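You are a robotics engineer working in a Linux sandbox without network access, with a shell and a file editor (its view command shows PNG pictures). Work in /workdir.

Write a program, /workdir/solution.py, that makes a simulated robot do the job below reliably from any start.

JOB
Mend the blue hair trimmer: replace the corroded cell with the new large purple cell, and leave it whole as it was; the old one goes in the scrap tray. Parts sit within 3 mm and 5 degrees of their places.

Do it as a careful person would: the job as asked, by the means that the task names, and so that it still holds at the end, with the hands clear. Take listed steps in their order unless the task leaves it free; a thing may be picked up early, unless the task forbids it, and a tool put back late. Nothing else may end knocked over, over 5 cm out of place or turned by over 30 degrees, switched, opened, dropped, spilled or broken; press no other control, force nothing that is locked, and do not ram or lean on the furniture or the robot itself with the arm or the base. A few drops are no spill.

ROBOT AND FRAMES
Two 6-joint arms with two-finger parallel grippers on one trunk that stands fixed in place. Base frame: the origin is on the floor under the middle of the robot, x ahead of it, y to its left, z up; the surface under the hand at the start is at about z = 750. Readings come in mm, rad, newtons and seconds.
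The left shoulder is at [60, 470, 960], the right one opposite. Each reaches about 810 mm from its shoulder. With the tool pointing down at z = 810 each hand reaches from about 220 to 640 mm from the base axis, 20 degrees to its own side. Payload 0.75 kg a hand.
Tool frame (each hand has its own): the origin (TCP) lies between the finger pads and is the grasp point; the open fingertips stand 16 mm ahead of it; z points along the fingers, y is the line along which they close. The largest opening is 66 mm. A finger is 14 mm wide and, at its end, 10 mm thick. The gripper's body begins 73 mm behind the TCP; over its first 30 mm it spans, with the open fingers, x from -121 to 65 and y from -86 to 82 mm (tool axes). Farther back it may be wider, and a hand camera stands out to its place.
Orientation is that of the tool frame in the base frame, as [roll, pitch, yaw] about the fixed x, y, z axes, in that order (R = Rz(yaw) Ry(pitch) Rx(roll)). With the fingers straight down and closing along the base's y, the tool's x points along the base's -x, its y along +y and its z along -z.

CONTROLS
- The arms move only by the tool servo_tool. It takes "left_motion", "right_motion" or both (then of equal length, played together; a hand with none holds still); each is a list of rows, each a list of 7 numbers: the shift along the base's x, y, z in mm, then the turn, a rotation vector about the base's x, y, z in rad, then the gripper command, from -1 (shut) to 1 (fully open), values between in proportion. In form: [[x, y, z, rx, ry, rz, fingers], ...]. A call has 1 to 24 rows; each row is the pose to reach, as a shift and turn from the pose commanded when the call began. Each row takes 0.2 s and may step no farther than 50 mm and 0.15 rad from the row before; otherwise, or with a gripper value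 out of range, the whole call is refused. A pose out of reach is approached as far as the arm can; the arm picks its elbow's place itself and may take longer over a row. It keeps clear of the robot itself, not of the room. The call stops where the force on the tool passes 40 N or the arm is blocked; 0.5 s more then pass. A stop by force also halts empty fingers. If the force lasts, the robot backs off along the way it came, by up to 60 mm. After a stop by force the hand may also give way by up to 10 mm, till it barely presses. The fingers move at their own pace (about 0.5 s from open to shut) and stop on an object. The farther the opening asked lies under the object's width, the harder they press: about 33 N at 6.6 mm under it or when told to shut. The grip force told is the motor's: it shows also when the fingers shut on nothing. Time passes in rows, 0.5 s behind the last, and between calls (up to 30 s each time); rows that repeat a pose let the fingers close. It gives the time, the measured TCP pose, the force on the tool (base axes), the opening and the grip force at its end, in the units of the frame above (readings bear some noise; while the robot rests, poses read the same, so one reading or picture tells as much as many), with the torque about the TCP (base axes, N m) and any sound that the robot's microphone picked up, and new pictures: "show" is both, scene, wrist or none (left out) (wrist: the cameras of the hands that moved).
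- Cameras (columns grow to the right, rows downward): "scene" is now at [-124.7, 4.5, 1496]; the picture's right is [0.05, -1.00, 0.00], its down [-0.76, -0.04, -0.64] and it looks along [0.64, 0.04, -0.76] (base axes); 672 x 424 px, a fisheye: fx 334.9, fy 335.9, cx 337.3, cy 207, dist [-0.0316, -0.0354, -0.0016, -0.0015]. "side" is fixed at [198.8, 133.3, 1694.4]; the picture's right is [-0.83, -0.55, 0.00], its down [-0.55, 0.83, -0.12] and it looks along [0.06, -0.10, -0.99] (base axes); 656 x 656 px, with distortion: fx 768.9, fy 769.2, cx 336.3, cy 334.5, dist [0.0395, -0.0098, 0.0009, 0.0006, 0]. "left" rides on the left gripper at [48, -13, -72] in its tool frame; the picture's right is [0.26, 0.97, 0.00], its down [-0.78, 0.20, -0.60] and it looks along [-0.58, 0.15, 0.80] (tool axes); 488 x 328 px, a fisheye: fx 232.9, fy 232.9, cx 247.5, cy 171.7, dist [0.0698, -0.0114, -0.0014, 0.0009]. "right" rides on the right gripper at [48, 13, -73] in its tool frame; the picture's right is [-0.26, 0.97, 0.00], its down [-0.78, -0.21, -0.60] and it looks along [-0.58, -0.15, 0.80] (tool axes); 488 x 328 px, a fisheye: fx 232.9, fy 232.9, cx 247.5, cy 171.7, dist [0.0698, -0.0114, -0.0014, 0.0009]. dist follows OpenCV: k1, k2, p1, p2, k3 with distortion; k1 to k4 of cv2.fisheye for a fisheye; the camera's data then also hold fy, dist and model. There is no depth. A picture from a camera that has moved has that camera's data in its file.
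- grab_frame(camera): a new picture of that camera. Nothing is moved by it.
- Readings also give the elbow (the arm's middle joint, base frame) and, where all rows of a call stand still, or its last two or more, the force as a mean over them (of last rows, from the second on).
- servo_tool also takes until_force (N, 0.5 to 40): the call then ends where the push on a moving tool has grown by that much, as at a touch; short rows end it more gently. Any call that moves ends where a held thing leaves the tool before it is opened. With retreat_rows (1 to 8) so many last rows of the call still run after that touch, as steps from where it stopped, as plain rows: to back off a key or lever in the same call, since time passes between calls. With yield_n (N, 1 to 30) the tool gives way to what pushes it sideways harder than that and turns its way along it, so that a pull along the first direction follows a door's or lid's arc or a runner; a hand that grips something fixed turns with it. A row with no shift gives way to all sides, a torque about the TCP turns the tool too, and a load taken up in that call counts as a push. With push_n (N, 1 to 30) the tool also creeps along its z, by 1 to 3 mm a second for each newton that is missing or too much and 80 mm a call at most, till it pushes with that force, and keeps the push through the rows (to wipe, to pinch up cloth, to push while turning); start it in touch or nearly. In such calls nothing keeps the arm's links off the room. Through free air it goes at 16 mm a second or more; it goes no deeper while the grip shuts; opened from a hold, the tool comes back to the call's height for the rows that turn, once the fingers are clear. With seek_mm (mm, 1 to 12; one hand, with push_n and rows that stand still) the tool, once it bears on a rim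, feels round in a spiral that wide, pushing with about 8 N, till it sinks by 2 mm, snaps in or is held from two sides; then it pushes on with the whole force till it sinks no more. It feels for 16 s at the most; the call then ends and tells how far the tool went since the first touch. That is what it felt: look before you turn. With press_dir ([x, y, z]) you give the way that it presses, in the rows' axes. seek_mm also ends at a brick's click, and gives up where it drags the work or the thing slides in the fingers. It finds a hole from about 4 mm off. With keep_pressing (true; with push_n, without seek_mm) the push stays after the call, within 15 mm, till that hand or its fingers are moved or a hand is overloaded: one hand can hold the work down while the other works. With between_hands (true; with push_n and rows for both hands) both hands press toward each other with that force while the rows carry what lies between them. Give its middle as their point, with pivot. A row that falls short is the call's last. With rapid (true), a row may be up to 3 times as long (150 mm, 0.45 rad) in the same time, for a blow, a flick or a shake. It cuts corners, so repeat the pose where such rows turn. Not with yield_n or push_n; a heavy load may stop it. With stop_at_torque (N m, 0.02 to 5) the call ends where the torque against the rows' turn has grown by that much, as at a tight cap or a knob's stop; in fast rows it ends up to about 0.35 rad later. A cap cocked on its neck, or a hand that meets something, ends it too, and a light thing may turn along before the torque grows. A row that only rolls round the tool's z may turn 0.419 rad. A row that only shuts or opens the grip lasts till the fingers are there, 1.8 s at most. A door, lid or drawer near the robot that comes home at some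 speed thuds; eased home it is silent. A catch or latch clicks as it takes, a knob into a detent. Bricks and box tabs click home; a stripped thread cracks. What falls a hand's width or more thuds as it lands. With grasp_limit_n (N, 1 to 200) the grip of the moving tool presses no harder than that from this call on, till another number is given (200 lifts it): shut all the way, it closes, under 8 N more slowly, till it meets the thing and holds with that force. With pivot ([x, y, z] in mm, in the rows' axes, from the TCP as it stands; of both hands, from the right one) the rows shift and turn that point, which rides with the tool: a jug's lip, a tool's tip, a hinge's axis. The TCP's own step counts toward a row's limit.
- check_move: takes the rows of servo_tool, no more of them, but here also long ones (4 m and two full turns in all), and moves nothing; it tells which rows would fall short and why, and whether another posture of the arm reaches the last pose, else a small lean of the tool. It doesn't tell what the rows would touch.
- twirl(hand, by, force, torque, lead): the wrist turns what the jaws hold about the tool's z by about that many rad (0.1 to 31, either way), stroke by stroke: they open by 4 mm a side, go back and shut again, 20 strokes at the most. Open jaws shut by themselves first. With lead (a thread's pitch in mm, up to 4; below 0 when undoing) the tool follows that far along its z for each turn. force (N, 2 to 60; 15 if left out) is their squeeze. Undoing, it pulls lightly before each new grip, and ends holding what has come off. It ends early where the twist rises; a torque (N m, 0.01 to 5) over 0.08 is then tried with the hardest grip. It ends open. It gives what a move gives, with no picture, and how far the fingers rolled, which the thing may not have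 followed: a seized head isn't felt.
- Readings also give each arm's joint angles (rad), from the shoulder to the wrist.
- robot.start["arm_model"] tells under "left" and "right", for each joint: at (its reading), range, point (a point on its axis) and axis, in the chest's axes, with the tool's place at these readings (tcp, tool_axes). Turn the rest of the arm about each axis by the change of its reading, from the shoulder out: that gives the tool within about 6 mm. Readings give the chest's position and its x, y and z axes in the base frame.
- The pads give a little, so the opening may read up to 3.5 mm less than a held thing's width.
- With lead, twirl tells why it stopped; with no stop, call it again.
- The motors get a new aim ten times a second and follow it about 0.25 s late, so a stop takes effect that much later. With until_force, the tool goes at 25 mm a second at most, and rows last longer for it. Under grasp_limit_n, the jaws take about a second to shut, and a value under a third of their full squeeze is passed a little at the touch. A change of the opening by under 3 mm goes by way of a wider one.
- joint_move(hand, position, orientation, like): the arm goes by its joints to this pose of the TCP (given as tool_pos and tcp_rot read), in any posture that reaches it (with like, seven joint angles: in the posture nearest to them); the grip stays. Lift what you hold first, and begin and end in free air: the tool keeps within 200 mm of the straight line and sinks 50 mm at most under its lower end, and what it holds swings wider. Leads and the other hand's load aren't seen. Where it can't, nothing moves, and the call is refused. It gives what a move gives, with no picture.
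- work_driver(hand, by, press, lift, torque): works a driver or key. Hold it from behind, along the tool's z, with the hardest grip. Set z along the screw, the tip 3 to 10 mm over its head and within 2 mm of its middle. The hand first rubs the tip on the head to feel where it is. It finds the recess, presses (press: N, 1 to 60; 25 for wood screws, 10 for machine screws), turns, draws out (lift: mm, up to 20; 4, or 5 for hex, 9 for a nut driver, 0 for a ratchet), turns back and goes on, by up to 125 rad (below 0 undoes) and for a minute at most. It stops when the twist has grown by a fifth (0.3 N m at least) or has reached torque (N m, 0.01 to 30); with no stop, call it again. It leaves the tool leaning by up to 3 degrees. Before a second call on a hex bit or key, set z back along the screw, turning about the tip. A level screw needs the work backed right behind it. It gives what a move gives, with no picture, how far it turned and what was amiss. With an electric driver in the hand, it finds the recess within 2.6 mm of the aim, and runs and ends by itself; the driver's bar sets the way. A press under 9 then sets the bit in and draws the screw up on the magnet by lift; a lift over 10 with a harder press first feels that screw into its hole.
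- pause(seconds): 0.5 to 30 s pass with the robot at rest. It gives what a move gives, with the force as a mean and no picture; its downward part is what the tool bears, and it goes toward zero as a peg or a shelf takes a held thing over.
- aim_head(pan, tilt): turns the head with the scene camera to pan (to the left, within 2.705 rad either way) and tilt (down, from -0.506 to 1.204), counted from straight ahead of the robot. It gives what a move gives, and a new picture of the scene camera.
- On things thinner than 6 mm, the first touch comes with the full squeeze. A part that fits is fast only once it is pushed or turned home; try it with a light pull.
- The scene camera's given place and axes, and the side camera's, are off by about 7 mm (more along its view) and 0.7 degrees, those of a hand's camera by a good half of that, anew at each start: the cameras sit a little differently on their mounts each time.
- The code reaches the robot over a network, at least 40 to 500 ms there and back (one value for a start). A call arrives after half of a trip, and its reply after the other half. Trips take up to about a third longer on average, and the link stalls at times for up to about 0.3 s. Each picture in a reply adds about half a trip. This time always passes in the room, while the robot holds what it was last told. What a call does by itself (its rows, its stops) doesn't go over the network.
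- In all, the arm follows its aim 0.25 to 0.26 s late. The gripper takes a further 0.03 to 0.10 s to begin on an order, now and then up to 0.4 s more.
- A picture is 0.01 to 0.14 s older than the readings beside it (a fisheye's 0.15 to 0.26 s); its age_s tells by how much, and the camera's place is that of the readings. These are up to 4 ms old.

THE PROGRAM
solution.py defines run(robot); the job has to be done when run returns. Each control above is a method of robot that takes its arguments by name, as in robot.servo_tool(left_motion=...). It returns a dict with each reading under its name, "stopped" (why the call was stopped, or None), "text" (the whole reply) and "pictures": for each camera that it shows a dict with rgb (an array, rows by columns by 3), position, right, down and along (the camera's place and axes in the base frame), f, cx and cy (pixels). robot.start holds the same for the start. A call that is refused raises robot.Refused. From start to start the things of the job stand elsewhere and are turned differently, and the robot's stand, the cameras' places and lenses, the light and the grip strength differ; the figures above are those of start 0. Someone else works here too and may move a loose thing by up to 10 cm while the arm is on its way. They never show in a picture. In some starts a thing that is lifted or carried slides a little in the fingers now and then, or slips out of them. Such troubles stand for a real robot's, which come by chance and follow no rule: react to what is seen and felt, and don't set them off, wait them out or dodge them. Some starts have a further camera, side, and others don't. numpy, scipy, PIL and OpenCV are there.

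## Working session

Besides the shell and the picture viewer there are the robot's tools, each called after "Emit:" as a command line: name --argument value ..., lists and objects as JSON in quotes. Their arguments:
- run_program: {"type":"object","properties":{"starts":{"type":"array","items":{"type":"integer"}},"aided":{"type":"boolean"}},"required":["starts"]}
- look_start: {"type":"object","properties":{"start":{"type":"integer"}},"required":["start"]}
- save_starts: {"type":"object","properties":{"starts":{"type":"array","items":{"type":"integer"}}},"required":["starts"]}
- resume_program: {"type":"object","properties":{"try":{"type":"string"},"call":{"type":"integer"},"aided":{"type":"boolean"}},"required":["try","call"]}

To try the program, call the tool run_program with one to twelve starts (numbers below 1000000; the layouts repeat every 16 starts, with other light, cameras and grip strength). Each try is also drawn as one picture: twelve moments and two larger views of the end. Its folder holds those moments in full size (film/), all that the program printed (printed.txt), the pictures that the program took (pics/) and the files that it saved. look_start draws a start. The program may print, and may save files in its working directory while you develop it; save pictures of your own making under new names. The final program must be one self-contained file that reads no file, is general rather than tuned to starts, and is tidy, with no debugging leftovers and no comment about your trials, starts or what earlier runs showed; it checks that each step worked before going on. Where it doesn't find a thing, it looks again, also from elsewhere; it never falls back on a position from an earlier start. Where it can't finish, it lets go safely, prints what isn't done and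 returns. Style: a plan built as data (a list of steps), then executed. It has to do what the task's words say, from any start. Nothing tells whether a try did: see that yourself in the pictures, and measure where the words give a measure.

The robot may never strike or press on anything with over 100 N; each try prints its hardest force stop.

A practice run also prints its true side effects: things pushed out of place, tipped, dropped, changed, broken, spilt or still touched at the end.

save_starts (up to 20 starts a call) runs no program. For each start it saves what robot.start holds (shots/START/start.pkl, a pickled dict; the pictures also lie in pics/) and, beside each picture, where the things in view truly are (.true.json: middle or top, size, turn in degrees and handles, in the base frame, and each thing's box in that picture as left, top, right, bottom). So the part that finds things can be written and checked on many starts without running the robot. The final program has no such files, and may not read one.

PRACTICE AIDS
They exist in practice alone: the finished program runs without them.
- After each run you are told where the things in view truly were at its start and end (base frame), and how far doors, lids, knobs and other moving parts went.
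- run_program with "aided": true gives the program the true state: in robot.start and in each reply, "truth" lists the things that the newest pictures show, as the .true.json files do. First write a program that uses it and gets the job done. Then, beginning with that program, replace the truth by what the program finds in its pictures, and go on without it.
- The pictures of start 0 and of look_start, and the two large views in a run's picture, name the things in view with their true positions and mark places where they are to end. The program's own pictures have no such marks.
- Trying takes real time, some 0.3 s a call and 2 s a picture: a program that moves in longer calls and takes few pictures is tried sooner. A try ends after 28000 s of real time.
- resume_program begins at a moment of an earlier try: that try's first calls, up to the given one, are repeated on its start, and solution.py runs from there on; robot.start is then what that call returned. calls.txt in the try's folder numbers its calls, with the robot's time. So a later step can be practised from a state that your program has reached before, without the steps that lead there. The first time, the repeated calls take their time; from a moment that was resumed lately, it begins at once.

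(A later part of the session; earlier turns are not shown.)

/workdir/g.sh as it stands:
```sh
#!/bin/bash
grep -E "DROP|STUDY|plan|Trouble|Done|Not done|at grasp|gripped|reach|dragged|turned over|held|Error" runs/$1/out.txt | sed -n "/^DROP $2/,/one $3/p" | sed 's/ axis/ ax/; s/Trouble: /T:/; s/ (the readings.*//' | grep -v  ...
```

Emit:
run_program --starts '[1,15,7,10]' --aided true

```text
start 1: the program ran to its end; ended at 1085 s after 624 calls; force stops 0; side effects: none; picture: runs/034_start1/film.png
truly, at the start (base frame, mm): large trimmer shell middle [475.0, 71.0, 764.0], turned -90.0 degrees; large purple cell middle [374.0, 96.0, 759.0], turned 171.0 degrees; blue trimmer cover middle [475.0, 54.0, 769.0], turned -90.0 degrees; scrap tray top [380.0, -185.0, 754.0], turned -90.0 degrees; new parts tray middle [375.0, 220.0, 756.0], turned -90.0 degrees; scrap tray middle [380.0, -185.0, 762.0], turned -90.0 degrees; cell charger plug middle [625.0, 327.0, 806.0], turned 0.0 degrees; cell charger cord middle [634.0, 235.0, 757.0]; battery cell middle [605.0, -80.0, 759.0], turned 180.0 degrees; charger button middle [658.0, 120.0, 775.0], slid to -0.0 (shut 0.0, open 1.0); flux brush middle [568.0, -253.0, 754.0], turned -92.0 degrees; battery cell middle [605.0, -38.0, 759.0], turned 180.0 degrees; spare cell tray middle [605.0, -40.0, 754.0], turned 90.0 degrees; battery cell middle [605.0, 4.0, 759.0], turned 180.0 degrees; brass wool pot middle [634.0, -168.0, 766.0], turned 90.0 degrees; cell charger middle [670.0, 90.0, 768.0], turned -90.0 degrees
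truly, at the end (base frame, mm): large trimmer shell middle [448.0, 35.0, 764.0], turned -91.0 degrees; large trimmer motor middle [448.0, 67.0, 763.0], turned -91.0 degrees; switch board middle [448.0, 32.0, 764.0], turned -91.0 degrees; large purple cell middle [306.0, 110.0, 759.0], turned 169.0 degrees; blue trimmer cover middle [362.0, 8.0, 760.0], turned -86.0 degrees; corroded cell middle [446.0, -18.0, 763.0], turned -91.0 degrees; scrap tray top [380.0, -185.0, 754.0], turned -90.0 degrees; new parts tray middle [375.0, 220.0, 756.0], turned -90.0 degrees; battery cell middle [605.0, 4.0, 759.0], turned 180.0 degrees; scrap tray middle [380.0, -185.0, 762.0], turned -90.0 degrees; battery cell middle [605.0, -38.0, 759.0], turned 180.0 degrees; spare cell tray middle [605.0, -40.0, 754.0], turned 90.0 degrees; charger button middle [658.0, 120.0, 775.0], slid to -0.0 (shut 0.0, open 1.0); battery cell middle [605.0, -80.0, 759.0], turned 180.0 degrees; cell charger cord middle [634.0, 235.0, 757.0]; cell charger middle [670.0, 90.0, 768.0], turned -90.0 degrees
truly, parts that move: charger button slides from 0 (shut) to 1 (open) mm: -0 at the start, -0 to -0 on the way, -0 at the end; contact cleaner nozzle slides from 0 (shut) to 3 (open) mm: -0 at the start, -0 to -0 on the way, -0 at the end; cell charger spring contact slides from -1 (shut) to 2 (open) mm: -0.6 at the start, -0.6 to -0.6 on the way, -0.6 at the end; soldering iron button slides from 0 (shut) to 1 (open) mm: -0 at the start, -0 to -0 on the way, -0 at the end
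Done 0 calls 72 [351, -13, 760] y-119.0 t0 seated False
Done 1 calls 49 [510, -150, 760] y-96.0 t0 seated False
Done 2 calls 42 [329, -2, 760] y-94.0 t0 seated False
Trouble: the fingers don't get round the cover
Done 3 calls 93 [504, 235, 760] y-107.0 t0 seated False
Done 4 calls 66 [364, 100, 760] y-101.0 t0 seated False
Trouble: drill the fingers don't get round the cover
Done 5 calls 5 [364, 100, 760] y-101.0 t0 seated False
Trouble: drill the fingers don't get round the cover
Done 6 calls 5 [364, 100, 760] y-101.0 t0 seated False
Done 7 calls 41 [362, 8, 760] y-86.0 t0 seated False
END calls 624 t 1084.1 real 1710 cpu 140

start 15: the program ran to its end; ended at 1565 s after 894 calls; force stops 0; side effects: none; picture: runs/034_start15/film.png
truly, at the start (base frame, mm): large trimmer shell middle [400.0, 100.0, 764.0], turned -38.0 degrees; large purple cell middle [281.0, 388.0, 759.0], turned 149.0 degrees; blue trimmer cover middle [414.0, 89.0, 769.0], turned -38.0 degrees; scrap tray top [308.0, -48.0, 754.0], turned -179.0 degrees; scrap tray middle [308.0, -48.0, 762.0], turned -179.0 degrees; new parts tray middle [325.0, 270.0, 756.0], turned -90.0 degrees; battery cell middle [555.0, -30.0, 759.0], turned 180.0 degrees; battery cell middle [555.0, 12.0, 759.0], turned 180.0 degrees; spare cell tray middle [555.0, 10.0, 754.0], turned 90.0 degrees; cell charger plug middle [575.0, 377.0, 806.0], turned 0.0 degrees; battery cell middle [555.0, 54.0, 759.0], turned 180.0 degrees; brass wool pot middle [584.0, -118.0, 766.0], turned 90.0 degrees; cell charger cord middle [584.0, 285.0, 757.0]; flux brush middle [518.0, -203.0, 754.0], turned -92.0 degrees; charger button middle [608.0, 170.0, 775.0], slid to -0.0 (shut 0.0, open 1.0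); flux tin lid middle [584.0, -198.0, 768.0], turned 90.0 degrees
truly, at the end (base frame, mm): large trimmer shell middle [475.0, 1.0, 764.0], turned -77.0 degrees; large trimmer motor middle [468.0, 32.0, 763.0], turned -77.0 degrees; switch board middle [476.0, -2.0, 764.0], turned -77.0 degrees; large purple cell middle [281.0, 388.0, 759.0], turned 149.0 degrees; blue trimmer cover middle [323.0, 115.0, 760.0], turned -99.0 degrees; corroded cell middle [487.0, -51.0, 763.0], turned -77.0 degrees; scrap tray top [308.0, -48.0, 754.0], turned -179.0 degrees; new parts tray middle [325.0, 270.0, 756.0], turned -90.0 degrees; scrap tray middle [308.0, -48.0, 762.0], turned -179.0 degrees; battery cell middle [555.0, 54.0, 759.0], turned 180.0 degrees; battery cell middle [555.0, 12.0, 759.0], turned 180.0 degrees; spare cell tray middle [555.0, 10.0, 754.0], turned 90.0 degrees; charger button middle [608.0, 170.0, 775.0], slid to -0.0 (shut 0.0, open 1.0); cell charger cord middle [584.0, 285.0, 757.0]; cell charger middle [620.0, 140.0, 768.0], turned -90.0 degrees; battery cell middle [555.0, -30.0, 759.0], turned 180.0 degrees
truly, parts that move: charger button slides from 0 (shut) to 1 (open) mm: -0 at the start, -0 to -0 on the way, -0 at the end; contact cleaner nozzle slides from 0 (shut) to 3 (open) mm: -0 at the start, -0 to -0 on the way, -0 at the end; cell charger spring contact slides from -1 (shut) to 2 (open) mm: -0.6 at the start, -0.6 to -0.6 on the way, -0.6 at the end; cell tester spring contact slides from -1 (shut) to 2 (open) mm: -0.6 at the start, -0.6 to -0.6 on the way, -0.6 at the end; soldering iron button slides from 0 (shut) to 1 (open) mm: -0 at the start, -0 to -0 on the way, -0 at the end; combination pliers handle turns from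 0 (shut) to 28 (open) degrees: 0 at the start, 0 to 0 on the way, 0 at the end
Done 0 calls 18 [436, -208, 760] y-88.0 t0 seated False
Done 1 calls 67 [355, 127, 760] y-117.0 t0 seated False
Done 2 calls 42 [442, -205, 760] y-85.0 t0 seated False
Trouble: the fingers don't get round the cover
Trouble: stopped in row 17 (right hand): the held thing left the tool; the commanded pose is now the measured 
Done 3 calls 139 [451, -222, 760] y-95.0 t0 seated False
Trouble: there was no room for the fingers round the cover
Done 4 calls 100 [326, 106, 760] y-69.0 t0 seated False
Trouble: there was no room for the fingers round the cover x3
Done 5 calls 133 [433, -207, 760] y-100.0 t0 seated False
Done 6 calls 55 [386, -264, 760] y143.0 t0 seated False
Trouble: the fingers don't get round the cover
Trouble: there was no room for the fingers round the cover
Done 7 calls 89 [323, 115, 760] y-99.0 t180 seated False
END calls 894 t 1565.2 real 2669 cpu 242

start 7: the program ran to its end; ended at 1517 s after 800 calls; force stops 0; side effects: tr cover on the floor; picture: runs/034_start7/film.png
truly, at the start (base frame, mm): large trimmer shell middle [357.0, 77.0, 764.0], turned -127.0 degrees; large purple cell middle [329.0, 199.0, 759.0], turned 11.0 degrees; blue trimmer cover middle [347.0, 63.0, 769.0], turned -127.0 degrees; scrap tray top [330.0, -135.0, 754.0], turned -90.0 degrees; scrap tray middle [330.0, -135.0, 762.0], turned -90.0 degrees; battery cell middle [555.0, -30.0, 759.0], turned 180.0 degrees; cell charger plug middle [575.0, 377.0, 806.0], turned 0.0 degrees; battery cell middle [555.0, 12.0, 759.0], turned 180.0 degrees; flux brush middle [518.0, -203.0, 754.0], turned -92.0 degrees; spare cell tray middle [555.0, 10.0, 754.0], turned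 90.0 degrees; battery cell middle [555.0, 54.0, 759.0], turned 180.0 degrees; brass wool pot middle [584.0, -118.0, 766.0], turned 90.0 degrees; new parts tray middle [325.0, 270.0, 756.0], turned -90.0 degrees; flux tin lid middle [584.0, -198.0, 768.0], turned 90.0 degrees; flux tin middle [584.0, -198.0, 761.0], turned 90.0 degrees; cell charger cord middle [584.0, 285.0, 757.0]
truly, at the end (base frame, mm): large trimmer shell middle [382.0, 47.0, 764.0], turned -136.0 degrees; large trimmer motor middle [405.0, 69.0, 763.0], turned -136.0 degrees; switch board middle [380.0, 45.0, 764.0], turned -136.0 degrees; large purple cell middle [329.0, 199.0, 759.0], turned 11.0 degrees; blue trimmer cover middle [435.0, 239.0, 10.0], turned 163.0 degrees; corroded cell middle [344.0, 11.0, 763.0], turned -137.0 degrees; scrap tray top [330.0, -135.0, 754.0], turned -90.0 degrees; new parts tray middle [325.0, 270.0, 756.0], turned -90.0 degrees; stubby screwdriver middle [518.0, -360.0, 766.0], turned 95.0 degrees; contact cleaner nozzle middle [584.0, -466.0, 964.0], slid to -0.0 (shut 0.0, open 3.0); contact cleaner can middle [584.0, -458.0, 853.0], turned 90.0 degrees; scrap tray middle [330.0, -135.0, 762.0], turned -90.0 degrees; cell charger plug middle [575.0, 377.0, 806.0], turned 0.0 degrees; clear tape roll middle [582.0, -398.0, 762.0], turned 90.0 degrees; cell charger cord middle [584.0, 285.0, 757.0]; flux brush middle [518.0, -203.0, 754.0], turned -92.0 degrees
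truly, parts that move: contact cleaner nozzle slides from 0 (shut) to 3 (open) mm: -0 at the start, -0 to -0 on the way, -0 at the end; charger button slides from 0 (shut) to 1 (open) mm: -0 at the start, -0 to -0 on the way, -0 at the end; cell charger spring contact slides from -1 (shut) to 2 (open) mm: -0.6 at the start, -0.6 to -0.6 on the way, -0.6 at the end; soldering iron button slides from 0 (shut) to 1 (open) mm: -0 at the start, -0 to -0 on the way, -0 at the end; combination pliers handle turns from 0 (shut) to 28 (open) degrees: 0 at the start, 0 to 0 on the way, 0 at the end; cell tester spring contact slides from -1 (shut) to 2 (open) mm: -0.6 at the start, -0.6 to -0.6 on the way, -0.6 at the end
Trouble: stopped in row 6 (right hand): the held thing left the tool; the commanded pose is now the measured o
Done 0 calls 51 [480, 275, 760] y54.0 t0 seated False
Trouble: there was no room for the fingers round the cover
Done 1 calls 71 [443, -48, 760] y-71.0 t0 seated False
Done 2 calls 41 [441, -34, 760] y-75.0 t0 seated False
Done 3 calls 43 [437, -231, 760] y89.0 t0 seated False
Trouble: drill the right arm fell short
Done 4 calls 16 [407, 13, 760] y-145.0 t0 seated False
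Done 5 calls 43 [456, 261, 760] y58.0 t0 seated False
Trouble: the fingers don't get round the cover
Trouble: something is in the way of the cover
Done 6 calls 70 [447, 229, 760] y52.0 t0 seated False
Trouble: the cover is nowhere to be seen x5
Trouble: no hand gets at the cover x4
Not done 7 calls 198 [435, 239, 10] y163.0 t180 seated False
END calls 800 t 1516.5 real 2522 cpu 207

start 10: the program ran to its end; ended at 1342 s after 789 calls; force stops 1, the hardest at 41 N; side effects: none; picture: runs/034_start10/film.png
truly, at the start (base frame, mm): large trimmer shell middle [396.0, -44.0, 764.0], turned -129.0 degrees; large purple cell middle [278.0, 6.0, 759.0], turned -82.0 degrees; blue trimmer cover middle [385.0, -58.0, 769.0], turned -129.0 degrees; scrap tray top [330.0, -235.0, 754.0], turned -90.0 degrees; new parts tray middle [325.0, 170.0, 756.0], turned -90.0 degrees; scrap tray middle [330.0, -235.0, 762.0], turned -90.0 degrees; battery cell middle [555.0, -46.0, 759.0], turned 180.0 degrees; flux brush middle [518.0, -303.0, 754.0], turned -92.0 degrees; charger button middle [608.0, 70.0, 775.0], slid to -0.0 (shut 0.0, open 1.0); battery cell middle [555.0, -88.0, 759.0], turned 180.0 degrees; battery cell middle [555.0, -130.0, 759.0], turned 180.0 degrees; spare cell tray middle [555.0, -90.0, 754.0], turned 90.0 degrees; brass wool pot middle [584.0, -218.0, 766.0], turned 90.0 degrees; flux tin lid middle [584.0, -298.0, 768.0], turned 90.0 degrees; cell charger cord middle [584.0, 185.0, 757.0]; cell charger middle [620.0, 40.0, 768.0], turned -90.0 degrees
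truly, at the end (base frame, mm): large trimmer shell middle [371.0, -8.0, 764.0], turned -91.0 degrees; large trimmer motor middle [371.0, 23.0, 763.0], turned -91.0 degrees; switch board middle [371.0, -12.0, 764.0], turned -91.0 degrees; large purple cell middle [260.0, 9.0, 759.0], turned -82.0 degrees; blue trimmer cover middle [492.0, 170.0, 760.0], turned 74.0 degrees; corroded cell middle [370.0, -61.0, 763.0], turned -91.0 degrees; scrap tray top [330.0, -235.0, 754.0], turned -90.0 degrees; scrap tray middle [330.0, -235.0, 762.0], turned -90.0 degrees; new parts tray middle [325.0, 170.0, 756.0], turned -90.0 degrees; stubby screwdriver middle [518.0, -460.0, 766.0], turned 95.0 degrees; flux brush middle [518.0, -303.0, 754.0], turned -92.0 degrees; cell charger plug middle [575.0, 277.0, 806.0], turned 0.0 degrees; contact cleaner nozzle middle [584.0, -566.0, 964.0], slid to -0.0 (shut 0.0, open 3.0); computer mouse middle [585.0, -400.0, 772.0], turned 174.0 degrees; contact cleaner can middle [584.0, -558.0, 853.0], turned 90.0 degrees; flux tin lid middle [584.0, -298.0, 768.0], turned 90.0 degrees
truly, parts that move: charger button slides from 0 (shut) to 1 (open) mm: -0 at the start, -0 to -0 on the way, -0 at the end; contact cleaner nozzle slides from 0 (shut) to 3 (open) mm: -0 at the start, -0 to -0 on the way, -0 at the end; cell charger spring contact slides from -1 (shut) to 2 (open) mm: -0.6 at the start, -0.6 to -0.6 on the way, -0.6 at the end; cell tester spring contact slides from -1 (shut) to 2 (open) mm: -0.6 at the start, -0.6 to -0.6 on the way, -0.6 at the end; soldering iron button slides from 0 (shut) to 1 (open) mm: -0 at the start, -0 to -0 on the way, -0 at the end
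Done 0 calls 65 [462, -215, 760] y-105.0 t0 seated False
Done 1 calls 36 [448, 172, 760] y-104.0 t0 seated False
Done 2 calls 43 [476, -166, 760] y-101.0 t0 seated False
Done 3 calls 48 [470, -270, 760] y86.0 t0 seated False
Done 4 calls 69 [461, 166, 760] y-105.0 t0 seated False
Done 5 calls 70 [457, 217, 760] y-95.0 t0 seated False
Trouble: the fingers don't get round the cover
Trouble: stopped in row 4 (left hand): the force on the tool passed its limit at 41 N (the readings are from a
Done 6 calls 195 [493, 138, 760] y73.0 t0 seated False
Trouble: drill the cover can't be carried there
Done 7 calls 17 [492, 170, 760] y74.0 t0 seated False
END calls 789 t 1341.4 real 2202 cpu 186
```

```bash
cd /workdir; for r in 1 15 7 10; do grep -h "^DROP" runs/034_start$r/out.txt | sed 's/off.*->//' | cut -c1-90; done; ./g.sh 034_start15 7 7; ./g.sh 034_start15 3 3; ./g.sh 034_start15 5 5
```

```text
DROP 0 [119]  [431, 4, 769] y-95.0 t37 shell [452, 32, 764] y-102.0 t0
DROP 1 [213]  [485, 44, 771] y-127.0 t19 shell [451, 32, 764] y-104.0 t0
DROP 2 [286]  [453, -10, 770] y-105.0 t21 shell [451, 32, 764] y-103.0 t0
DROP 3 [349]  [530, 259, 760] y-75.0 t180 shell [455, 31, 764] y-102.0 t0
DROP 4 [463]  [443, 81, 770] y-104.0 t39 shell [457, 29, 764] y-100.0 t0
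DROP 5 [539]  [364, 100, 760] y-101.0 t0 shell [439, 38, 764] y-89.0 t0
DROP 6 [556]  [364, 100, 760] y-101.0 t0 shell [439, 38, 764] y-89.0 t0
DROP 7 [583]  [483, 13, 764] y-83.0 t14 shell [439, 38, 764] y-89.0 t0
DROP 0 [110]  [426, -16, 779] y-78.0 t29 shell [437, 1, 764] y-78.0 t0
DROP 1 [147]  [404, 46, 770] y-85.0 t40 shell [436, 1, 764] y-77.0 t0
DROP 2 [234]  [456, -70, 768] y-84.0 t11 shell [446, 5, 764] y-77.0 t0
DROP 3 [300]  [441, -259, 760] y-87.0 t180 shell [446, 5, 764] y-77.0 t0
DROP 4 [458]  [420, 17, 771] y-81.0 t43 shell [446, 5, 764] y-77.0 t0
DROP 5 [577]  [396, -20, 760] y-91.0 t0 shell [450, 5, 764] y-80.0 t0
DROP 6 [731]  [437, -41, 773] y-78.0 t92 shell [468, 11, 764] y-73.0 t0
DROP 7 [805]  [409, 13, 760] y-68.0 t180 shell [468, 11, 764] y-73.0 t0
DROP 0 [112]  [303, 57, 773] y-133.0 t98 shell [371, 66, 764] y-126.0 t0
DROP 1 [188]  [312, 90, 760] y-122.0 t0 shell [373, 64, 764] y-124.0 t0
DROP 2 [283]  [316, 50, 768] y-146.0 t14 shell [375, 59, 764] y-124.0 t0
DROP 3 [348]  [419, -297, 760] y-92.0 t180 shell [374, 59, 764] y-126.0 t0
DROP 4 [411]  [322, 81, 815] y-137.0 t37 shell [374, 59, 764] y-126.0 t0
DROP 5 [448]  [274, 67, 760] y-121.0 t180 shell [371, 66, 764] y-130.0 t0
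DROP 6 [514]  [299, 48, 766] y-132.0 t20 shell [371, 66, 764] y-130.0 t0
DROP 7 [602]  [435, 239, 10] y163.0 t180 shell [382, 47, 764] y-136.0 t0
DROP 0 [112]  [373, -39, 769] y-99.0 t35 shell [353, -3, 764] y-101.0 t0
DROP 1 [199]  [303, -4, 774] y-124.0 t23 shell [364, -6, 764] y-93.0 t0
DROP 2 [255]  [331, -48, 765] y-88.0 t16 shell [366, -7, 764] y-92.0 t0
DROP 3 [318]  [457, -250, 760] y-93.0 t180 shell [365, -8, 764] y-93.0 t0
DROP 4 [384]  [339, -27, 769] y-95.0 t35 shell [365, -8, 764] y-93.0 t0
DROP 5 [473]  [339, 13, 771] y-93.0 t46 shell [365, -7, 764] y-93.0 t0
DROP 6 [562]  [349, -64, 773] y-116.0 t18 shell [371, -8, 764] y-90.0 t0
DROP 7 [772]  [492, 138, 801] y73.0 t0 shell [371, -8, 764] y-91.0 t0
DROP 7 [805] off [-25.6 -49.6] -> [409, 13, 760] y-68.0 t180 shell [468, 11, 764] y-73.0 t0
[817] STUDY True [400.1  19.  758.8] rpy [174.4   2.8 -67.2] true [409, 13, 760] y-68.0 t180
[817] plan l over cost 5.9 at [-42.   0.  16.] ax [ 3.9 -0.  -9.2] roll 0.0 open 66.0 goal [324.6 123.4] -127
[834] at grasp l t=1458.1 e=[-10.3  -8.4  22.8] [-1.7  3.1 -1. ] F=[-0.4  1.2  1.7] w=65.9 m=0.16
T:the fingers don't get round the cover
[852] dragged r t=1489.4 e=[29.  20.6  4.4] [ 1.9 -1.9 -0.6] F=[ 3.2  5.4 14.6] w=0.0 m=0.22
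T:there was no room for the fingers round the cover
[867] STUDY True [400.9  20.1 764.4] rpy [173.4   2.1 -66.1] true [411, 16, 760] y-68.0 t180
[867] plan l wide cost 10.4 at [-44.   0.  16.] ax [-2.5  0.  -9.7] roll 0 open 66.0 goal [311.7 135.4] -96
[879] at grasp l t=1546.8 e=[-0.2 -0.2  0.1] [-0.1  0.1  0.2] F=[ 8.1  1.5 -3. ] w=65.7 m=0.13
[880] gripped l t=1548.3 e=[ 0.4 -0.4  0.9] [ 0.  -0.2  0.2] F=[ 4.1  1.4 -0.2] w=44.3 m=0.13
[882] held l cover 0.69/95 d=[ 0.3 -0.1 -0.2] [ 0.2 -0.5  0.2] w=44.3
[884] held l cover 0.75/103 d=[ 0.1 -0.4 -0.1] [-0.6 -0.4 -0. ] w=44.3
Done 7 calls 89 [323, 115, 760] y-99.0 t180 seated False
DROP 3 [300] off [-1.3 16.9] -> [441, -259, 760] y-87.0 t180 shell [446, 5, 764] y-77.0 t0
[315] STUDY True [ 441.  -258.7  759.7] rpy [178.6   3.2 -87.3] true [441, -259, 760] y-87.0 t180
[315] plan r over cost 3.1 at [-42.   0.  16.] ax [ 3.9 -0.  -9.2] roll 0.0 open 66.0 goal [ 441.3 -234.7] 93
[329] at grasp r t=530.0 e=[ 1.1 -0.8  3.3] [-0.4 -0.3 -0.5] F=[-2.2  3.4  0.2] w=66.1 m=0.31
T:the fingers don't get round the cover
[334] plan r over cost 4.4 at [68.  0. 16.] ax [-3.9  0.  -9.2] roll 0.0 open 66.0 goal [ 440.8 -196.5] -88
[348] at grasp r t=556.9 e=[-1.3  0.1  0.9] [-0.1  0.3 -0.3] F=[-0.7 -0.2 12.4] w=66.2 m=0.45
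[349] gripped r t=558.3 e=[-0.4 -2.5  0.6] [-0.6  0.3 -0.1] F=[-0.9 -7.6 12.6] w=40.7 m=0.46
[351] held r cover 1.00/92 d=[-0.7  1.   2.5] [-0.  -2.  -0.3] w=40.7
T:stopped in row 17 (right hand): the held thing left the tool; the commanded pose is now the measured one
[367] STUDY True [ 442.4 -200.6  762.6] rpy [   1.8    1.7 -103.4] true [441, -205, 760] y-103.0 t0
[367] plan r over cost 3.5 at [68.  0. 16.] ax [-5.2  0.  -8.5] roll 0.0 open 66.0 goal [ 439.2 -196.7] -83
[383] at grasp r t=628.4 e=[-0.2  1.3  1.4] [-0.   0.1 -0.6] F=[-5.3  8.4 10.1] w=64.9 m=0.25
[384] gripped r t=629.8 e=[-1.6 -7.8  1. ] [-0.4 -0.1  1.7] F=[ 6.  -5.3 23.5] w=41.0 m=0.27
[386] held r cover 1.00/92 d=[-1.   4.1 -0.7] [-0.4  0.1 -3.3] w=41.0
[391] turned over r t=653.9 e=[ 0.4 -4.   6.9] [-0.6 -0.6 -0.3] F=[-1.5  6.8 14.1] w=39.0 m=0.49
[405] STUDY True [ 443.8 -193.2  760.1] rpy [-171.9   -0.5  -84.5] true [443, -194, 760] y-84.0 t180
[405] plan r over cost 4.5 at [68.  0. 16.] ax [-5.2  0.  -8.5] roll 0.0 open 66.0 goal [ 448.1 -210. ] -95
[417] at grasp r t=705.4 e=[1.9 1.  1.5] [0.2 0.3 0.1] F=[ 1.  -0.2  0.5] w=65.8 m=0.52
[418] gripped r t=706.8 e=[1.5 2.  1.7] [ 0.3  0.4 -0.2] F=[0.5 0.7 1.4] w=40.6 m=0.52
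[420] held r cover 1.00/88 d=[-0.4 -1.   0.6] [ 0.4 -1.6  1.6] w=40.6
[425] turned over r t=729.9 e=[-0.  -4.2  5. ] [-0.8 -0.3  0.1] F=[-2.5  4.   9.6] w=40.5 m=0.39
[439] STUDY True [ 451.3 -224.8  760.8] rpy [ -0.4  -1.8 -95.6] true [451, -222, 760] y-95.0 t0
Done 3 calls 139 [451, -222, 760] y-95.0 t0 seated False
DROP 5 [577] off [-28.6 -26.6] -> [396, -20, 760] y-91.0 t0 shell [450, 5, 764] y-80.0 t0
[587] STUDY True [390.5 -23.6 759.3] rpy [ -0.8   0.1 -92.1] true [396, -20, 760] y-91.0 t0
[603] dragged r t=1041.8 e=[-11.7  -5.2   4.4] [1.2 0.3 1.7] F=[-9.2  3.6  9.9] w=0.2 m=0.48
T:there was no room for the fingers round the cover
[618] STUDY True [386.8 -41.3 759.1] rpy [ -1.7  -2.4 -92.5] true [394, -34, 760] y-92.0 t0
[640] dragged l t=1111.1 e=[ 9.7 -8.2  2.8] [-1.6 -1.6 -0.7] F=[ 7.3  5.3 15.4] w=0.1 m=0.15
T:there was no room for the fingers round the cover
[653] STUDY True [396.6 -48.  759.5] rpy [ -1.6  -0.2 -91.9] true [403, -44, 760] y-91.0 t0
[667] dragged r t=1156.7 e=[-6.5 -2.9  3.1] [ 0.9 -0.5  1.6] F=[-6.8  2.9 10.9] w=0.0 m=0.48
T:there was no room for the fingers round the cover
[682] STUDY True [389.8 -95.8 759.7] rpy [ -4.6  -0.4 -90.7] true [397, -88, 760] y-90.0 t0
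[682] plan r wide cost 3.6 at [36.  0. 16.] ax [-2.5  0.  -9.7] roll 0 open 66.0 goal [ 428.5 -198.9] -101
[695] at grasp r t=1202.7 e=[-0.3  0.8  0.7] [ 0.2  0.  -0.1] F=[-3.4  4.  -2.3] w=65.8 m=0.43
[696] gripped r t=1204.1 e=[-0.3  0.5  0.9] [ 0.1  0.  -0.5] F=[-3.6  3.9  0.2] w=44.2 m=0.43
[698] held r cover 1.00/156 d=[-0.  -0.3 -1.8] [-0.4 -1.2  0.4] w=44.2
[700] held r cover 1.00/154 d=[-0.1  0.2  0.3] [ 0.2  0.2 -0.1] w=44.2
Done 5 calls 133 [433, -207, 760] y-100.0 t0 seated False
```

```bash
cd /workdir && cp -r src bak/src_1435 && wc -l src/*.py && cat src/j_job.py
```

```text
  178 src/a_geometry.py
   44 src/c_camera.py
  151 src/d_fit.py
  159 src/e_shapes.py
  170 src/e_top.py
   77 src/f_belief.py
  147 src/g_arm.py
  313 src/h_hand.py
  136 src/i_plan.py
  432 src/j_job.py
 1807 total


# ---------------------------------------------------------------- the job

HEAD_AIMS = [(0.1, 0.95), (0.55, 0.9), (-0.45, 0.9)]
ATTEMPTS = 9


class Part(Thing):
    """A thing that has a seat in the trimmer."""

    def __init__(self, belief, name, shape, fitting, seated):
        super().__init__(belief, name, shape)
        self.fitting, self.seated = fitting, seated


class Job:
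    def __init__(self, robot):
        self.rig = Rig(robot)
        self.hands = self.left, self.right = self.rig.hands
        belief = self.rig.belief
        self.trimmer = Thing(belief, "trimmer", CLOSED)
        self.tray = Thing(belief, "scrap tray", scrap_tray())
        self.cover = Part(belief, "cover", COVER, COVER_FITTING, True)
        self.old_cell = Part(belief, "corroded cell", loose_cell("pink"), CELL_FITTING, True)
        self.new_cell = Part(belief, "new cell", loose_cell("purple"), CELL_FITTING, False)
        self.things = [self.trimmer, self.tray, self.cover, self.old_cell, self.new_cell]
        self.head_error = np.zeros(3)
        self.bare = self.home = None

    # ---- finding things

    def head_view(self, pan, tilt):
        self.park()
        self.rig.call("aim_head", pan=pan, tilt=tilt)
        view = self.rig.picture("scene")
        view.pose = shifted(view.pose, self.head_error)
        return view

    def viewpoints(self):
        """Pictures of the bench from the head, then from the hands held high over it."""
        for pan, tilt in HEAD_AIMS:
            yield self.head_view(pan, tilt)
        for hand, outward in zip(self.hands, (1, -1)):
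            for x, y in ((300, 120), (300, 340), (450, 300), (420, 160)):
                self.work_with(hand).hover(tool_pose((x, y * outward, BENCH_Z + 190), 0, 0.3))
                yield hand.look()

    def look_at(self, thing):
        """Hold a hand's camera close above a thing; gives the hand, or None if neither gets there."""
        place = (*transform(thing.pose, thing.shape.middle)[:2], BENCH_Z + 105 + 20 * thing.askew)
        options = [(hand, tool_pose(place, yaw_of(thing.pose) + heading, lean), 0.15 * abs(math.sin(heading)))
                   for hand in self.hands for heading in np.radians([0, 90, 180, 270]) for lean in (0.3, 0.6)]
        hand, tool, _ = max(options, key=lambda option: min(option[0].margin(option[1]), 0.3)
                            - apart(option[0].pose, option[1])[0] / 5000 - option[2] * thing.askew)
        if hand.margin(tool) < 0:
            return None
        self.work_with(hand).hover(tool)
        return hand

    def examine(self, thing):
        """Look at a thing from close above; False if it isn't there."""
        hand = self.look_at(thing)
        if not hand or not thing.askew or thing.shape.colour != "blue":
            return bool(hand) and hand.find(thing)
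        for frame in self.likely_places(hand.look(), thing)[:1]:
            thing.put(frame)
            return (self.look_at(thing) or hand).study(thing)
        return False

    def likely_places(self, view, thing):
        """Where a picture shows a thing's colours within reach, on the open bench rather than in the clutter."""
        openness = cv2.blur(np.float32(self.bare), (81, 81))
        return [frame for frame, _ in sightings(view, thing.shape) if at_points(openness, frame[:3, 3]) > 0.25
                and any(norm(frame[:2, 3] - hand.kinematics.shoulder[:2]) < 700 for hand in self.hands)]

    def hunt(self, thing, views):
        """Follow up what the pictures show of a thing, until a hand's camera has it."""
        last = thing.pose
        for view in views:
            for frame in self.likely_places(view, thing):
                if thing.shape.colour != "grey" or apart(last, frame)[0] < 200:
                    thing.put(frame)
                    if self.examine(thing):
                        return
        thing.pose, thing.lost = last, True
        raise Failure(f"the {thing.name} is nowhere to be seen")

    def need(self, *things):
        """Find those of the things that have been lost, and see how they lie."""
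        for thing in things:
            if thing.lost:
                thing.askew |= isinstance(thing, Part)
                if thing.pose is None or not self.examine(thing):
                    self.hunt(thing, self.viewpoints())
                if thing.askew:
                    self.see_how_it_lies(thing)

    def see_how_it_lies(self, thing):
        """A fallen thing may lie flat on the bench, in its seat, or askew on something; the cover on its back, too."""
        if thing is self.cover and thing.pose[2, 2] < 0:
            thing.shape = UPTURNED if thing.shape is COVER else COVER
            thing.put(thing.pose @ UPTURN, 5)
        gaps = self.room(thing).free[footprint(thing)]
        if gaps.size and gaps.mean() > 0 and tilt_of(thing.shape, thing.pose) < (0.35 if gaps.min() > 0 else 0.13):
            thing.askew = False
            thing.put(thing.pose, 5)
        elif isinstance(thing, Part) and thing.shape is not UPTURNED:
            miss = inverse(self.trimmer.pose @ thing.fitting.seat) @ thing.pose
            if norm(miss[:2, 3]) < 8 and miss[2, 3] < 8 and miss[0, 0] > 0.99 and tilt_of(thing.shape, miss) < 0.13:
                self.seat(thing)

    def seat(self, part):
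        part.seated, part.pose, part.askew, self.trimmer.shape = True, None, False, part.fitting.fitted

    def room(self, without=None):
        things = [thing for thing in self.things if thing is not without and thing.pose is not None]
        return Room(self.bare, things, self.rig.taken, self.rig.snags)

    def spots(self, thing, near):
        return list(self.room(thing).spots(thing.shape, near, None if thing is self.trimmer else self.trimmer))

    # ---- moving things

    def park(self):
        for hand in self.hands:
            hand.park()

    def work_with(self, hand):
        """Get the other hand out of the way."""
        self.hands[hand is self.left].park()
        return hand

    def fingertips_on(self, thing, point):
        """The best hand, and its pose in a thing's frame, for coming down on a point with the shut fingertips."""
        touches = [Grasp(fingertips_at((0, 0, 0), heading, lean), 0, 0, cost) for heading, lean, cost in LEANS]
        place = pose(transform(thing.pose, point), rotation(UP * yaw_of(thing.pose)))
        cost, hand, _, tool = min(ways_to_take(self.hands, place, touches, self.room(thing)), key=lambda way: way[0])
        if cost == math.inf:
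            raise Failure(f"no hand gets at the {thing.name}")
        return self.work_with(hand), inverse(thing.pose) @ tool

    def drag_clear(self, thing):
        """Make room for the fingers round a thing. A cell is drawn lengthwise, so that it doesn't roll."""
        outline, free = transform(thing.pose, thing.shape.hull), self.room(thing).free
        ways = [length * rotation(UP * (yaw_of(thing.pose) + turn))[:, 0] for length in (20, 35, 50, 70, 90)
                for turn in np.radians(range(0, 360, 180 if thing.shape.round else 30))]
        way = max(ways, key=lambda way: min(at_points(free, outline + way).min(), 25) - norm(way) / 10)
        point = (0, 0, 9) if thing.shape.round else (24, 0, 14 if thing.shape is UPTURNED else 27)
        hand, touch = self.fingertips_on(thing, point)
        hand.shove(thing, touch, way, DRAG_FORCE)

    def topple(self, cover):
        """Push the upper edge of a steeply leaning cover away from what it leans on, so that it comes to lie flat."""
        outward = -np.sign(cover.pose[2, 1]) * rotation(UP * yaw_of(cover.pose))[:, 1]
        middle, top = transform(cover.pose, COVER.middle), transform(cover.pose, COVER.hull)[:, 2].max()
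        start = np.r_[(middle - 42 * outward)[:2], max(top - 11, BENCH_Z + 30)]
        hand, touch = self.fingertips_on(cover, transform(inverse(cover.pose), start))
        hand.shove(cover, touch, 48 * outward, 0)

    def turn_over(self, cover):
        """Turn over a cover that lies on its back; if there is no room for that, take it elsewhere first."""
        room = self.room(cover)

        def awkwardness(frame):
            return min(cost for cost, *_ in ways_to_take(self.hands, frame, OVERTURNING_GRASPS, room))

        if cover.askew or awkwardness(cover.pose) > 3:
            self.move(cover, COVER_GRASPS, self.spots(cover, cover.pose)[::3], lambda spot: 5 * awkwardness(spot))
        if cover.shape is UPTURNED and not cover.askew:
            self.move(cover, OVERTURNING_GRASPS, self.spots(cover, cover.pose @ pose(2 * COVER.middle, TOOL_DOWN))[::3])

    def pick_up_for(self, thing, grasps, goals, extra=lambda goal: 0.0):
        """Pick a thing up so that it can be put at one of the goals; if no hand can do both, hand it on."""
        room = self.room(thing)

        def transfer_from(frame, extra=lambda goal: 0.0):
            usable = [grasp for grasp in grasps if thing.askew or thing.shape.round or not grasp.roll]
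            return cheapest_transfer(ways_to_take(self.hands, frame, usable, room), goals, room, extra)

        transfer = transfer_from(thing.pose, extra)
        if transfer.hand is None and len(goals) < 20:
            self.move(thing, grasps, self.spots(thing, goals[0][1])[::7], lambda spot: transfer_from(spot).cost)
            transfer = transfer_from(thing.pose)
        if transfer.hand is None:
            raise Failure(f"no hand can move the {thing.name} as is needed")
        if blocks(thing.pose @ transfer.grasp.aim, transfer.grasp.opening, room):
            self.drag_clear(thing)
            raise Failure(f"there was no room for the fingers round the {thing.name}")
        self.rig.tell(transfer.hand, "plan", transfer)
        self.work_with(transfer.hand).pick_up(thing, transfer.grasp)
        return transfer

    def move(self, thing, grasps, goals, extra=lambda goal: 0.0):
        transfer = self.pick_up_for(thing, grasps, goals, extra)
        transfer.hand.put_down(transfer.goal)
        self.need(thing)

    def lay_aside(self, part):
        """See that a part, unless it sits in the trimmer, lies level and the right way up, clear of the trimmer."""
        for _ in range(ATTEMPTS):
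            self.need(part)
            if part.seated:
                return
            if part is self.cover and abs(part.pose[2, 1]) > 0.55:
                self.topple(part)
            elif part.shape is UPTURNED:
                self.turn_over(part)
            elif part.askew or (footprint(part, 23) & footprint(self.trimmer)).any():
                self.move(part, part.fitting.grasps, self.spots(part, part.pose)[::3])
            else:
                return
        raise Failure(f"the {part.name} won't lie flat")

    def onward(self, hand, goals):
        """The best of the goals for what a hand holds."""
        transfer = cheapest_transfer(way_held(hand), goals, self.room())
        if transfer.hand is None:
            raise Failure(f"the {hand.side} hand can't take the {hand.load.name} where it has to go")
        self.rig.tell(hand, "plan", transfer)
        return transfer

    def set_aside(self, hand):
        """Put what a hand holds on a free part of the bench."""
        hand.put_down(self.onward(hand, self.spots(hand.load, hand.pose @ hand.held)).goal)

    def bring_within_reach(self):
        """Lay the trimmer where both hands can work on it, unless it lies so already."""
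        room = self.room(self.trimmer)
        grasps = [(self.left, NOSE_HOLD), (self.right, COVER_PULL), (self.left, SIDE_HOLD), (self.right, CELL_PULL)]

        def awkwardness(frame, least_margin=0.08):
            total = 0.0
            for hand, grasp in grasps if self.cover.seated else grasps[2:]:
                if total < math.inf:
                    tool = frame @ grasp.frame
                    total += strain(hand, tool, least_margin) + crowding(tool, grasp.opening, room)
            return total

        if self.trimmer.askew or awkwardness(self.trimmer.pose, 0.04) > 25:
            self.move(self.trimmer, TRIMMER_GRASPS, self.spots(self.trimmer, self.trimmer.pose), awkwardness)

    def pull_off(self, part):
        """The left hand holds the trimmer down; the right one pulls a part off it and keeps it."""
        fitting = part.fitting
        self.bring_within_reach()
        self.work_with(self.left).take(self.trimmer, fitting.hold)
        self.left.press(fitting.hold_force)
        self.right.take(self.trimmer, fitting.pull)
        start, held_at = self.right.pose, self.left.pose
        self.right.adopt(part, fitting.pull._replace(frame=inverse(fitting.seat) @ fitting.pull.frame))
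        part.seated, self.trimmer.shape = False, fitting.bare
        for height in (5, 10, 16, 24, CARRY_HEIGHT):
            self.right.line(raised(start, height), step=8)
            self.rig.tell(self.right, f"pull {height}", start)
        parting = (self.right.pose - start)[2, 3] - (self.left.pose - held_at)[2, 3]
        if parting < 20 or self.left.width < fitting.hold.width - 6:
            self.right.line(start, step=8)
            self.right.load = None
            self.seat(part)
            raise Failure(f"the {part.name} doesn't come off")
        self.rig.snapped = False
        self.left.let_go()
        self.left.park()
        self.right.confirm_load()

    def fetch(self, part, goals):
        """Get a part into a hand, off the trimmer or from where it lies. `goals` gives where it may go."""
        if not part.seated:
            return self.pick_up_for(part, part.fitting.grasps, goals())
        self.pull_off(part)
        return self.onward(self.right, goals())

    def set_in(self, part):
        """Carry a loose part to its seat, let it down into it, press it and let go."""
        fitting, self.rig.snapped = part.fitting, False
        self.bring_within_reach()
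        hand = self.pick_up_for(part, fitting.grasps, [(0, self.trimmer.pose @ fitting.seat)]).hand
        lookouts = [shifted(fitting.seat, np.multiply(fitting.lookout, (1, side, 1))) for side in (1, -1)]
        lookouts.sort(key=lambda place: apart(self.trimmer.pose @ place, hand.pose)[0])
        hand.carry(raised(self.trimmer.pose @ fitting.seat, CARRY_HEIGHT))
        for aside in (0, 1.5, -1.5):
            hand.sight(self.trimmer, lookouts)
            hand.carry(raised(self.trimmer.pose @ fitting.seat, 24))
            hand.confirm_load()
            seat = self.trimmer.pose @ shifted(fitting.seat, (aside, 0, 0))
            target = seat @ inverse(hand.held)
            hand.line(raised(target, 18))
            hand.settle(raised(target, 16))
            if hand.lower(seat, (12, 9, 6, 3, 0), 6) < 9:
                hand.push_home(PUSH_FORCE)
                self.seat(part)
                self.trimmer.put(self.trimmer.pose, 5)
                hand.let_go(fitting.clearance)
                return hand.track(self.trimmer, 50)
            hand.line(raised(target, 30), step=8)
        raise Failure(f"the {part.name} doesn't go down into its seat")

    def press_home(self, part):
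        """Press with the shut fingertips on a part that lies in its seat, until it snaps."""
        for point in part.fitting.press_points:
            if not self.rig.snapped:
                hand, touch = self.fingertips_on(self.trimmer, point)
                hand.approach(self.trimmer, touch, 0)
                hand.push_home(PUSH_FORCE + 4)
                hand.let_go()
                hand.track(self.trimmer, 50)

    def install(self, part):
        """Snap a part into the trimmer. One that won't snap is taken out again for a fresh try."""
        self.lay_aside(part)
        self.need(self.trimmer)
        if not part.seated:
            self.set_in(part)
        self.press_home(part)
        if not self.rig.snapped:
            self.pull_off(part)
            raise Failure(f"the {part.name} doesn't snap in")

    # ---- steps

    def survey(self):
        view = self.head_view(*HEAD_AIMS[0])
        self.bare = bare_bench(view)
        self.hunt(self.trimmer, itertools.chain([view], self.viewpoints()))
        for frame, _ in sightings(view, CLOSED):
            if apart(frame, self.trimmer.pose)[0] < 35:
                self.head_error += self.trimmer.pose[:3, 3] - frame[:3, 3]
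                view.pose = shifted(view.pose, self.trimmer.pose[:3, 3] - frame[:3, 3])
        self.bare = bare_bench(view)
        for thing in (self.new_cell, self.tray):
            seen = self.likely_places(view, thing)
            if seen:
                thing.put(seen[0])
            else:
                self.hunt(thing, self.viewpoints())
        for thing in (self.trimmer, self.new_cell, self.tray):
            self.bare |= footprint(thing, 15)
        self.home = self.trimmer.pose

    def take_cover_off(self):
        cover = self.cover
        self.lay_aside(cover)
        if cover.seated:
            self.need(self.trimmer)
            self.pull_off(cover)
            self.set_aside(self.right)
            self.lay_aside(cover)

    def scrapped(self):
        if self.old_cell.pose is None:
            return False
        place = inverse(self.tray.pose) @ self.old_cell.pose
        return covered(place[:3, 3], -50, 50, 38) and place[2, 3] < 24

    def scrap_old_cell(self):
        self.need(self.old_cell, self.tray, self.trimmer)
        if self.scrapped():
            return
        places = [(abs(math.sin(yaw)) * 3, flat_pose(0, 0, yaw, 13)) for yaw in np.radians(range(0, 360, 20))]
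        transfer = self.fetch(self.old_cell, lambda: [(cost, self.tray.pose @ place) for cost, place in places])
        place = inverse(self.tray.pose) @ transfer.goal
        transfer.hand.sight(self.tray, [raised(place, CARRY_HEIGHT + 10)])
        transfer.hand.set_down(self.tray.pose @ place, askew=True)
        self.need(self.old_cell)
        if not self.scrapped():
            raise Failure("the corroded cell missed the scrap tray")

    def fit_new_cell(self):
        self.install(self.new_cell)

    def put_cover_on(self):
        self.install(self.cover)

    def put_trimmer_back(self):
        self.need(self.trimmer)
        distance, turn = apart(self.home, self.trimmer.pose)
        if distance > 20 or turn > 0.17 or self.trimmer.askew:
            self.move(self.trimmer, TRIMMER_GRASPS, [(0, self.home)])

    # ---- trouble

    def clear_hands(self):
        """Set down what is still held, let go and park."""
        for hand in self.hands:
            if hand.load and hand.width < EMPTY_WIDTH:
                thing, place = hand.load, hand.pose @ hand.held
                thing.askew = thing.lost = True
                thing.put(flat_pose(*place[:2, 3], yaw_of(place), thing.shape.rest_z + 6))
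                hand.load = None
            if not hand.load and not hand.parked:
                hand.let_go(CELL_FITTING.clearance)
                hand.park()
        for hand in self.hands:
            if hand.load:
                hand.relax()
                hand.rise()
                self.set_aside(hand)
        self.park()

    def attempt(self, step):
        """Do a step, recovering from trouble and trying again; False if it can't be done."""
        for attempt in range(ATTEMPTS):
            try:
                if attempt:
                    self.clear_hands()
                step(self)
                return True
            except (Failure, self.rig.robot.Refused) as failure:
                print(f"Trouble: {failure}")
        return False


PLAN = [
    ("find the trimmer, the new cell and the scrap tray", Job.survey),
    ("take the cover off", Job.take_cover_off),
    ("put the corroded cell in the scrap tray", Job.scrap_old_cell),
    ("fit the new cell", Job.fit_new_cell),
    ("put the cover back on", Job.put_cover_on),
    ("put the trimmer back where it lay", Job.put_trimmer_back),
    ("take the hands clear", Job.park),
]


def run(robot):
    job = Job(robot)
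    for index, (name, step) in enumerate(PLAN):
        if not job.attempt(step):
            job.attempt(Job.clear_hands)
            print("Not done: " + "; ".join(name for name, _ in PLAN[index:]))
            return
    print("Done: the trimmer has its new cell and is closed; the corroded cell is in the scrap tray.")
```

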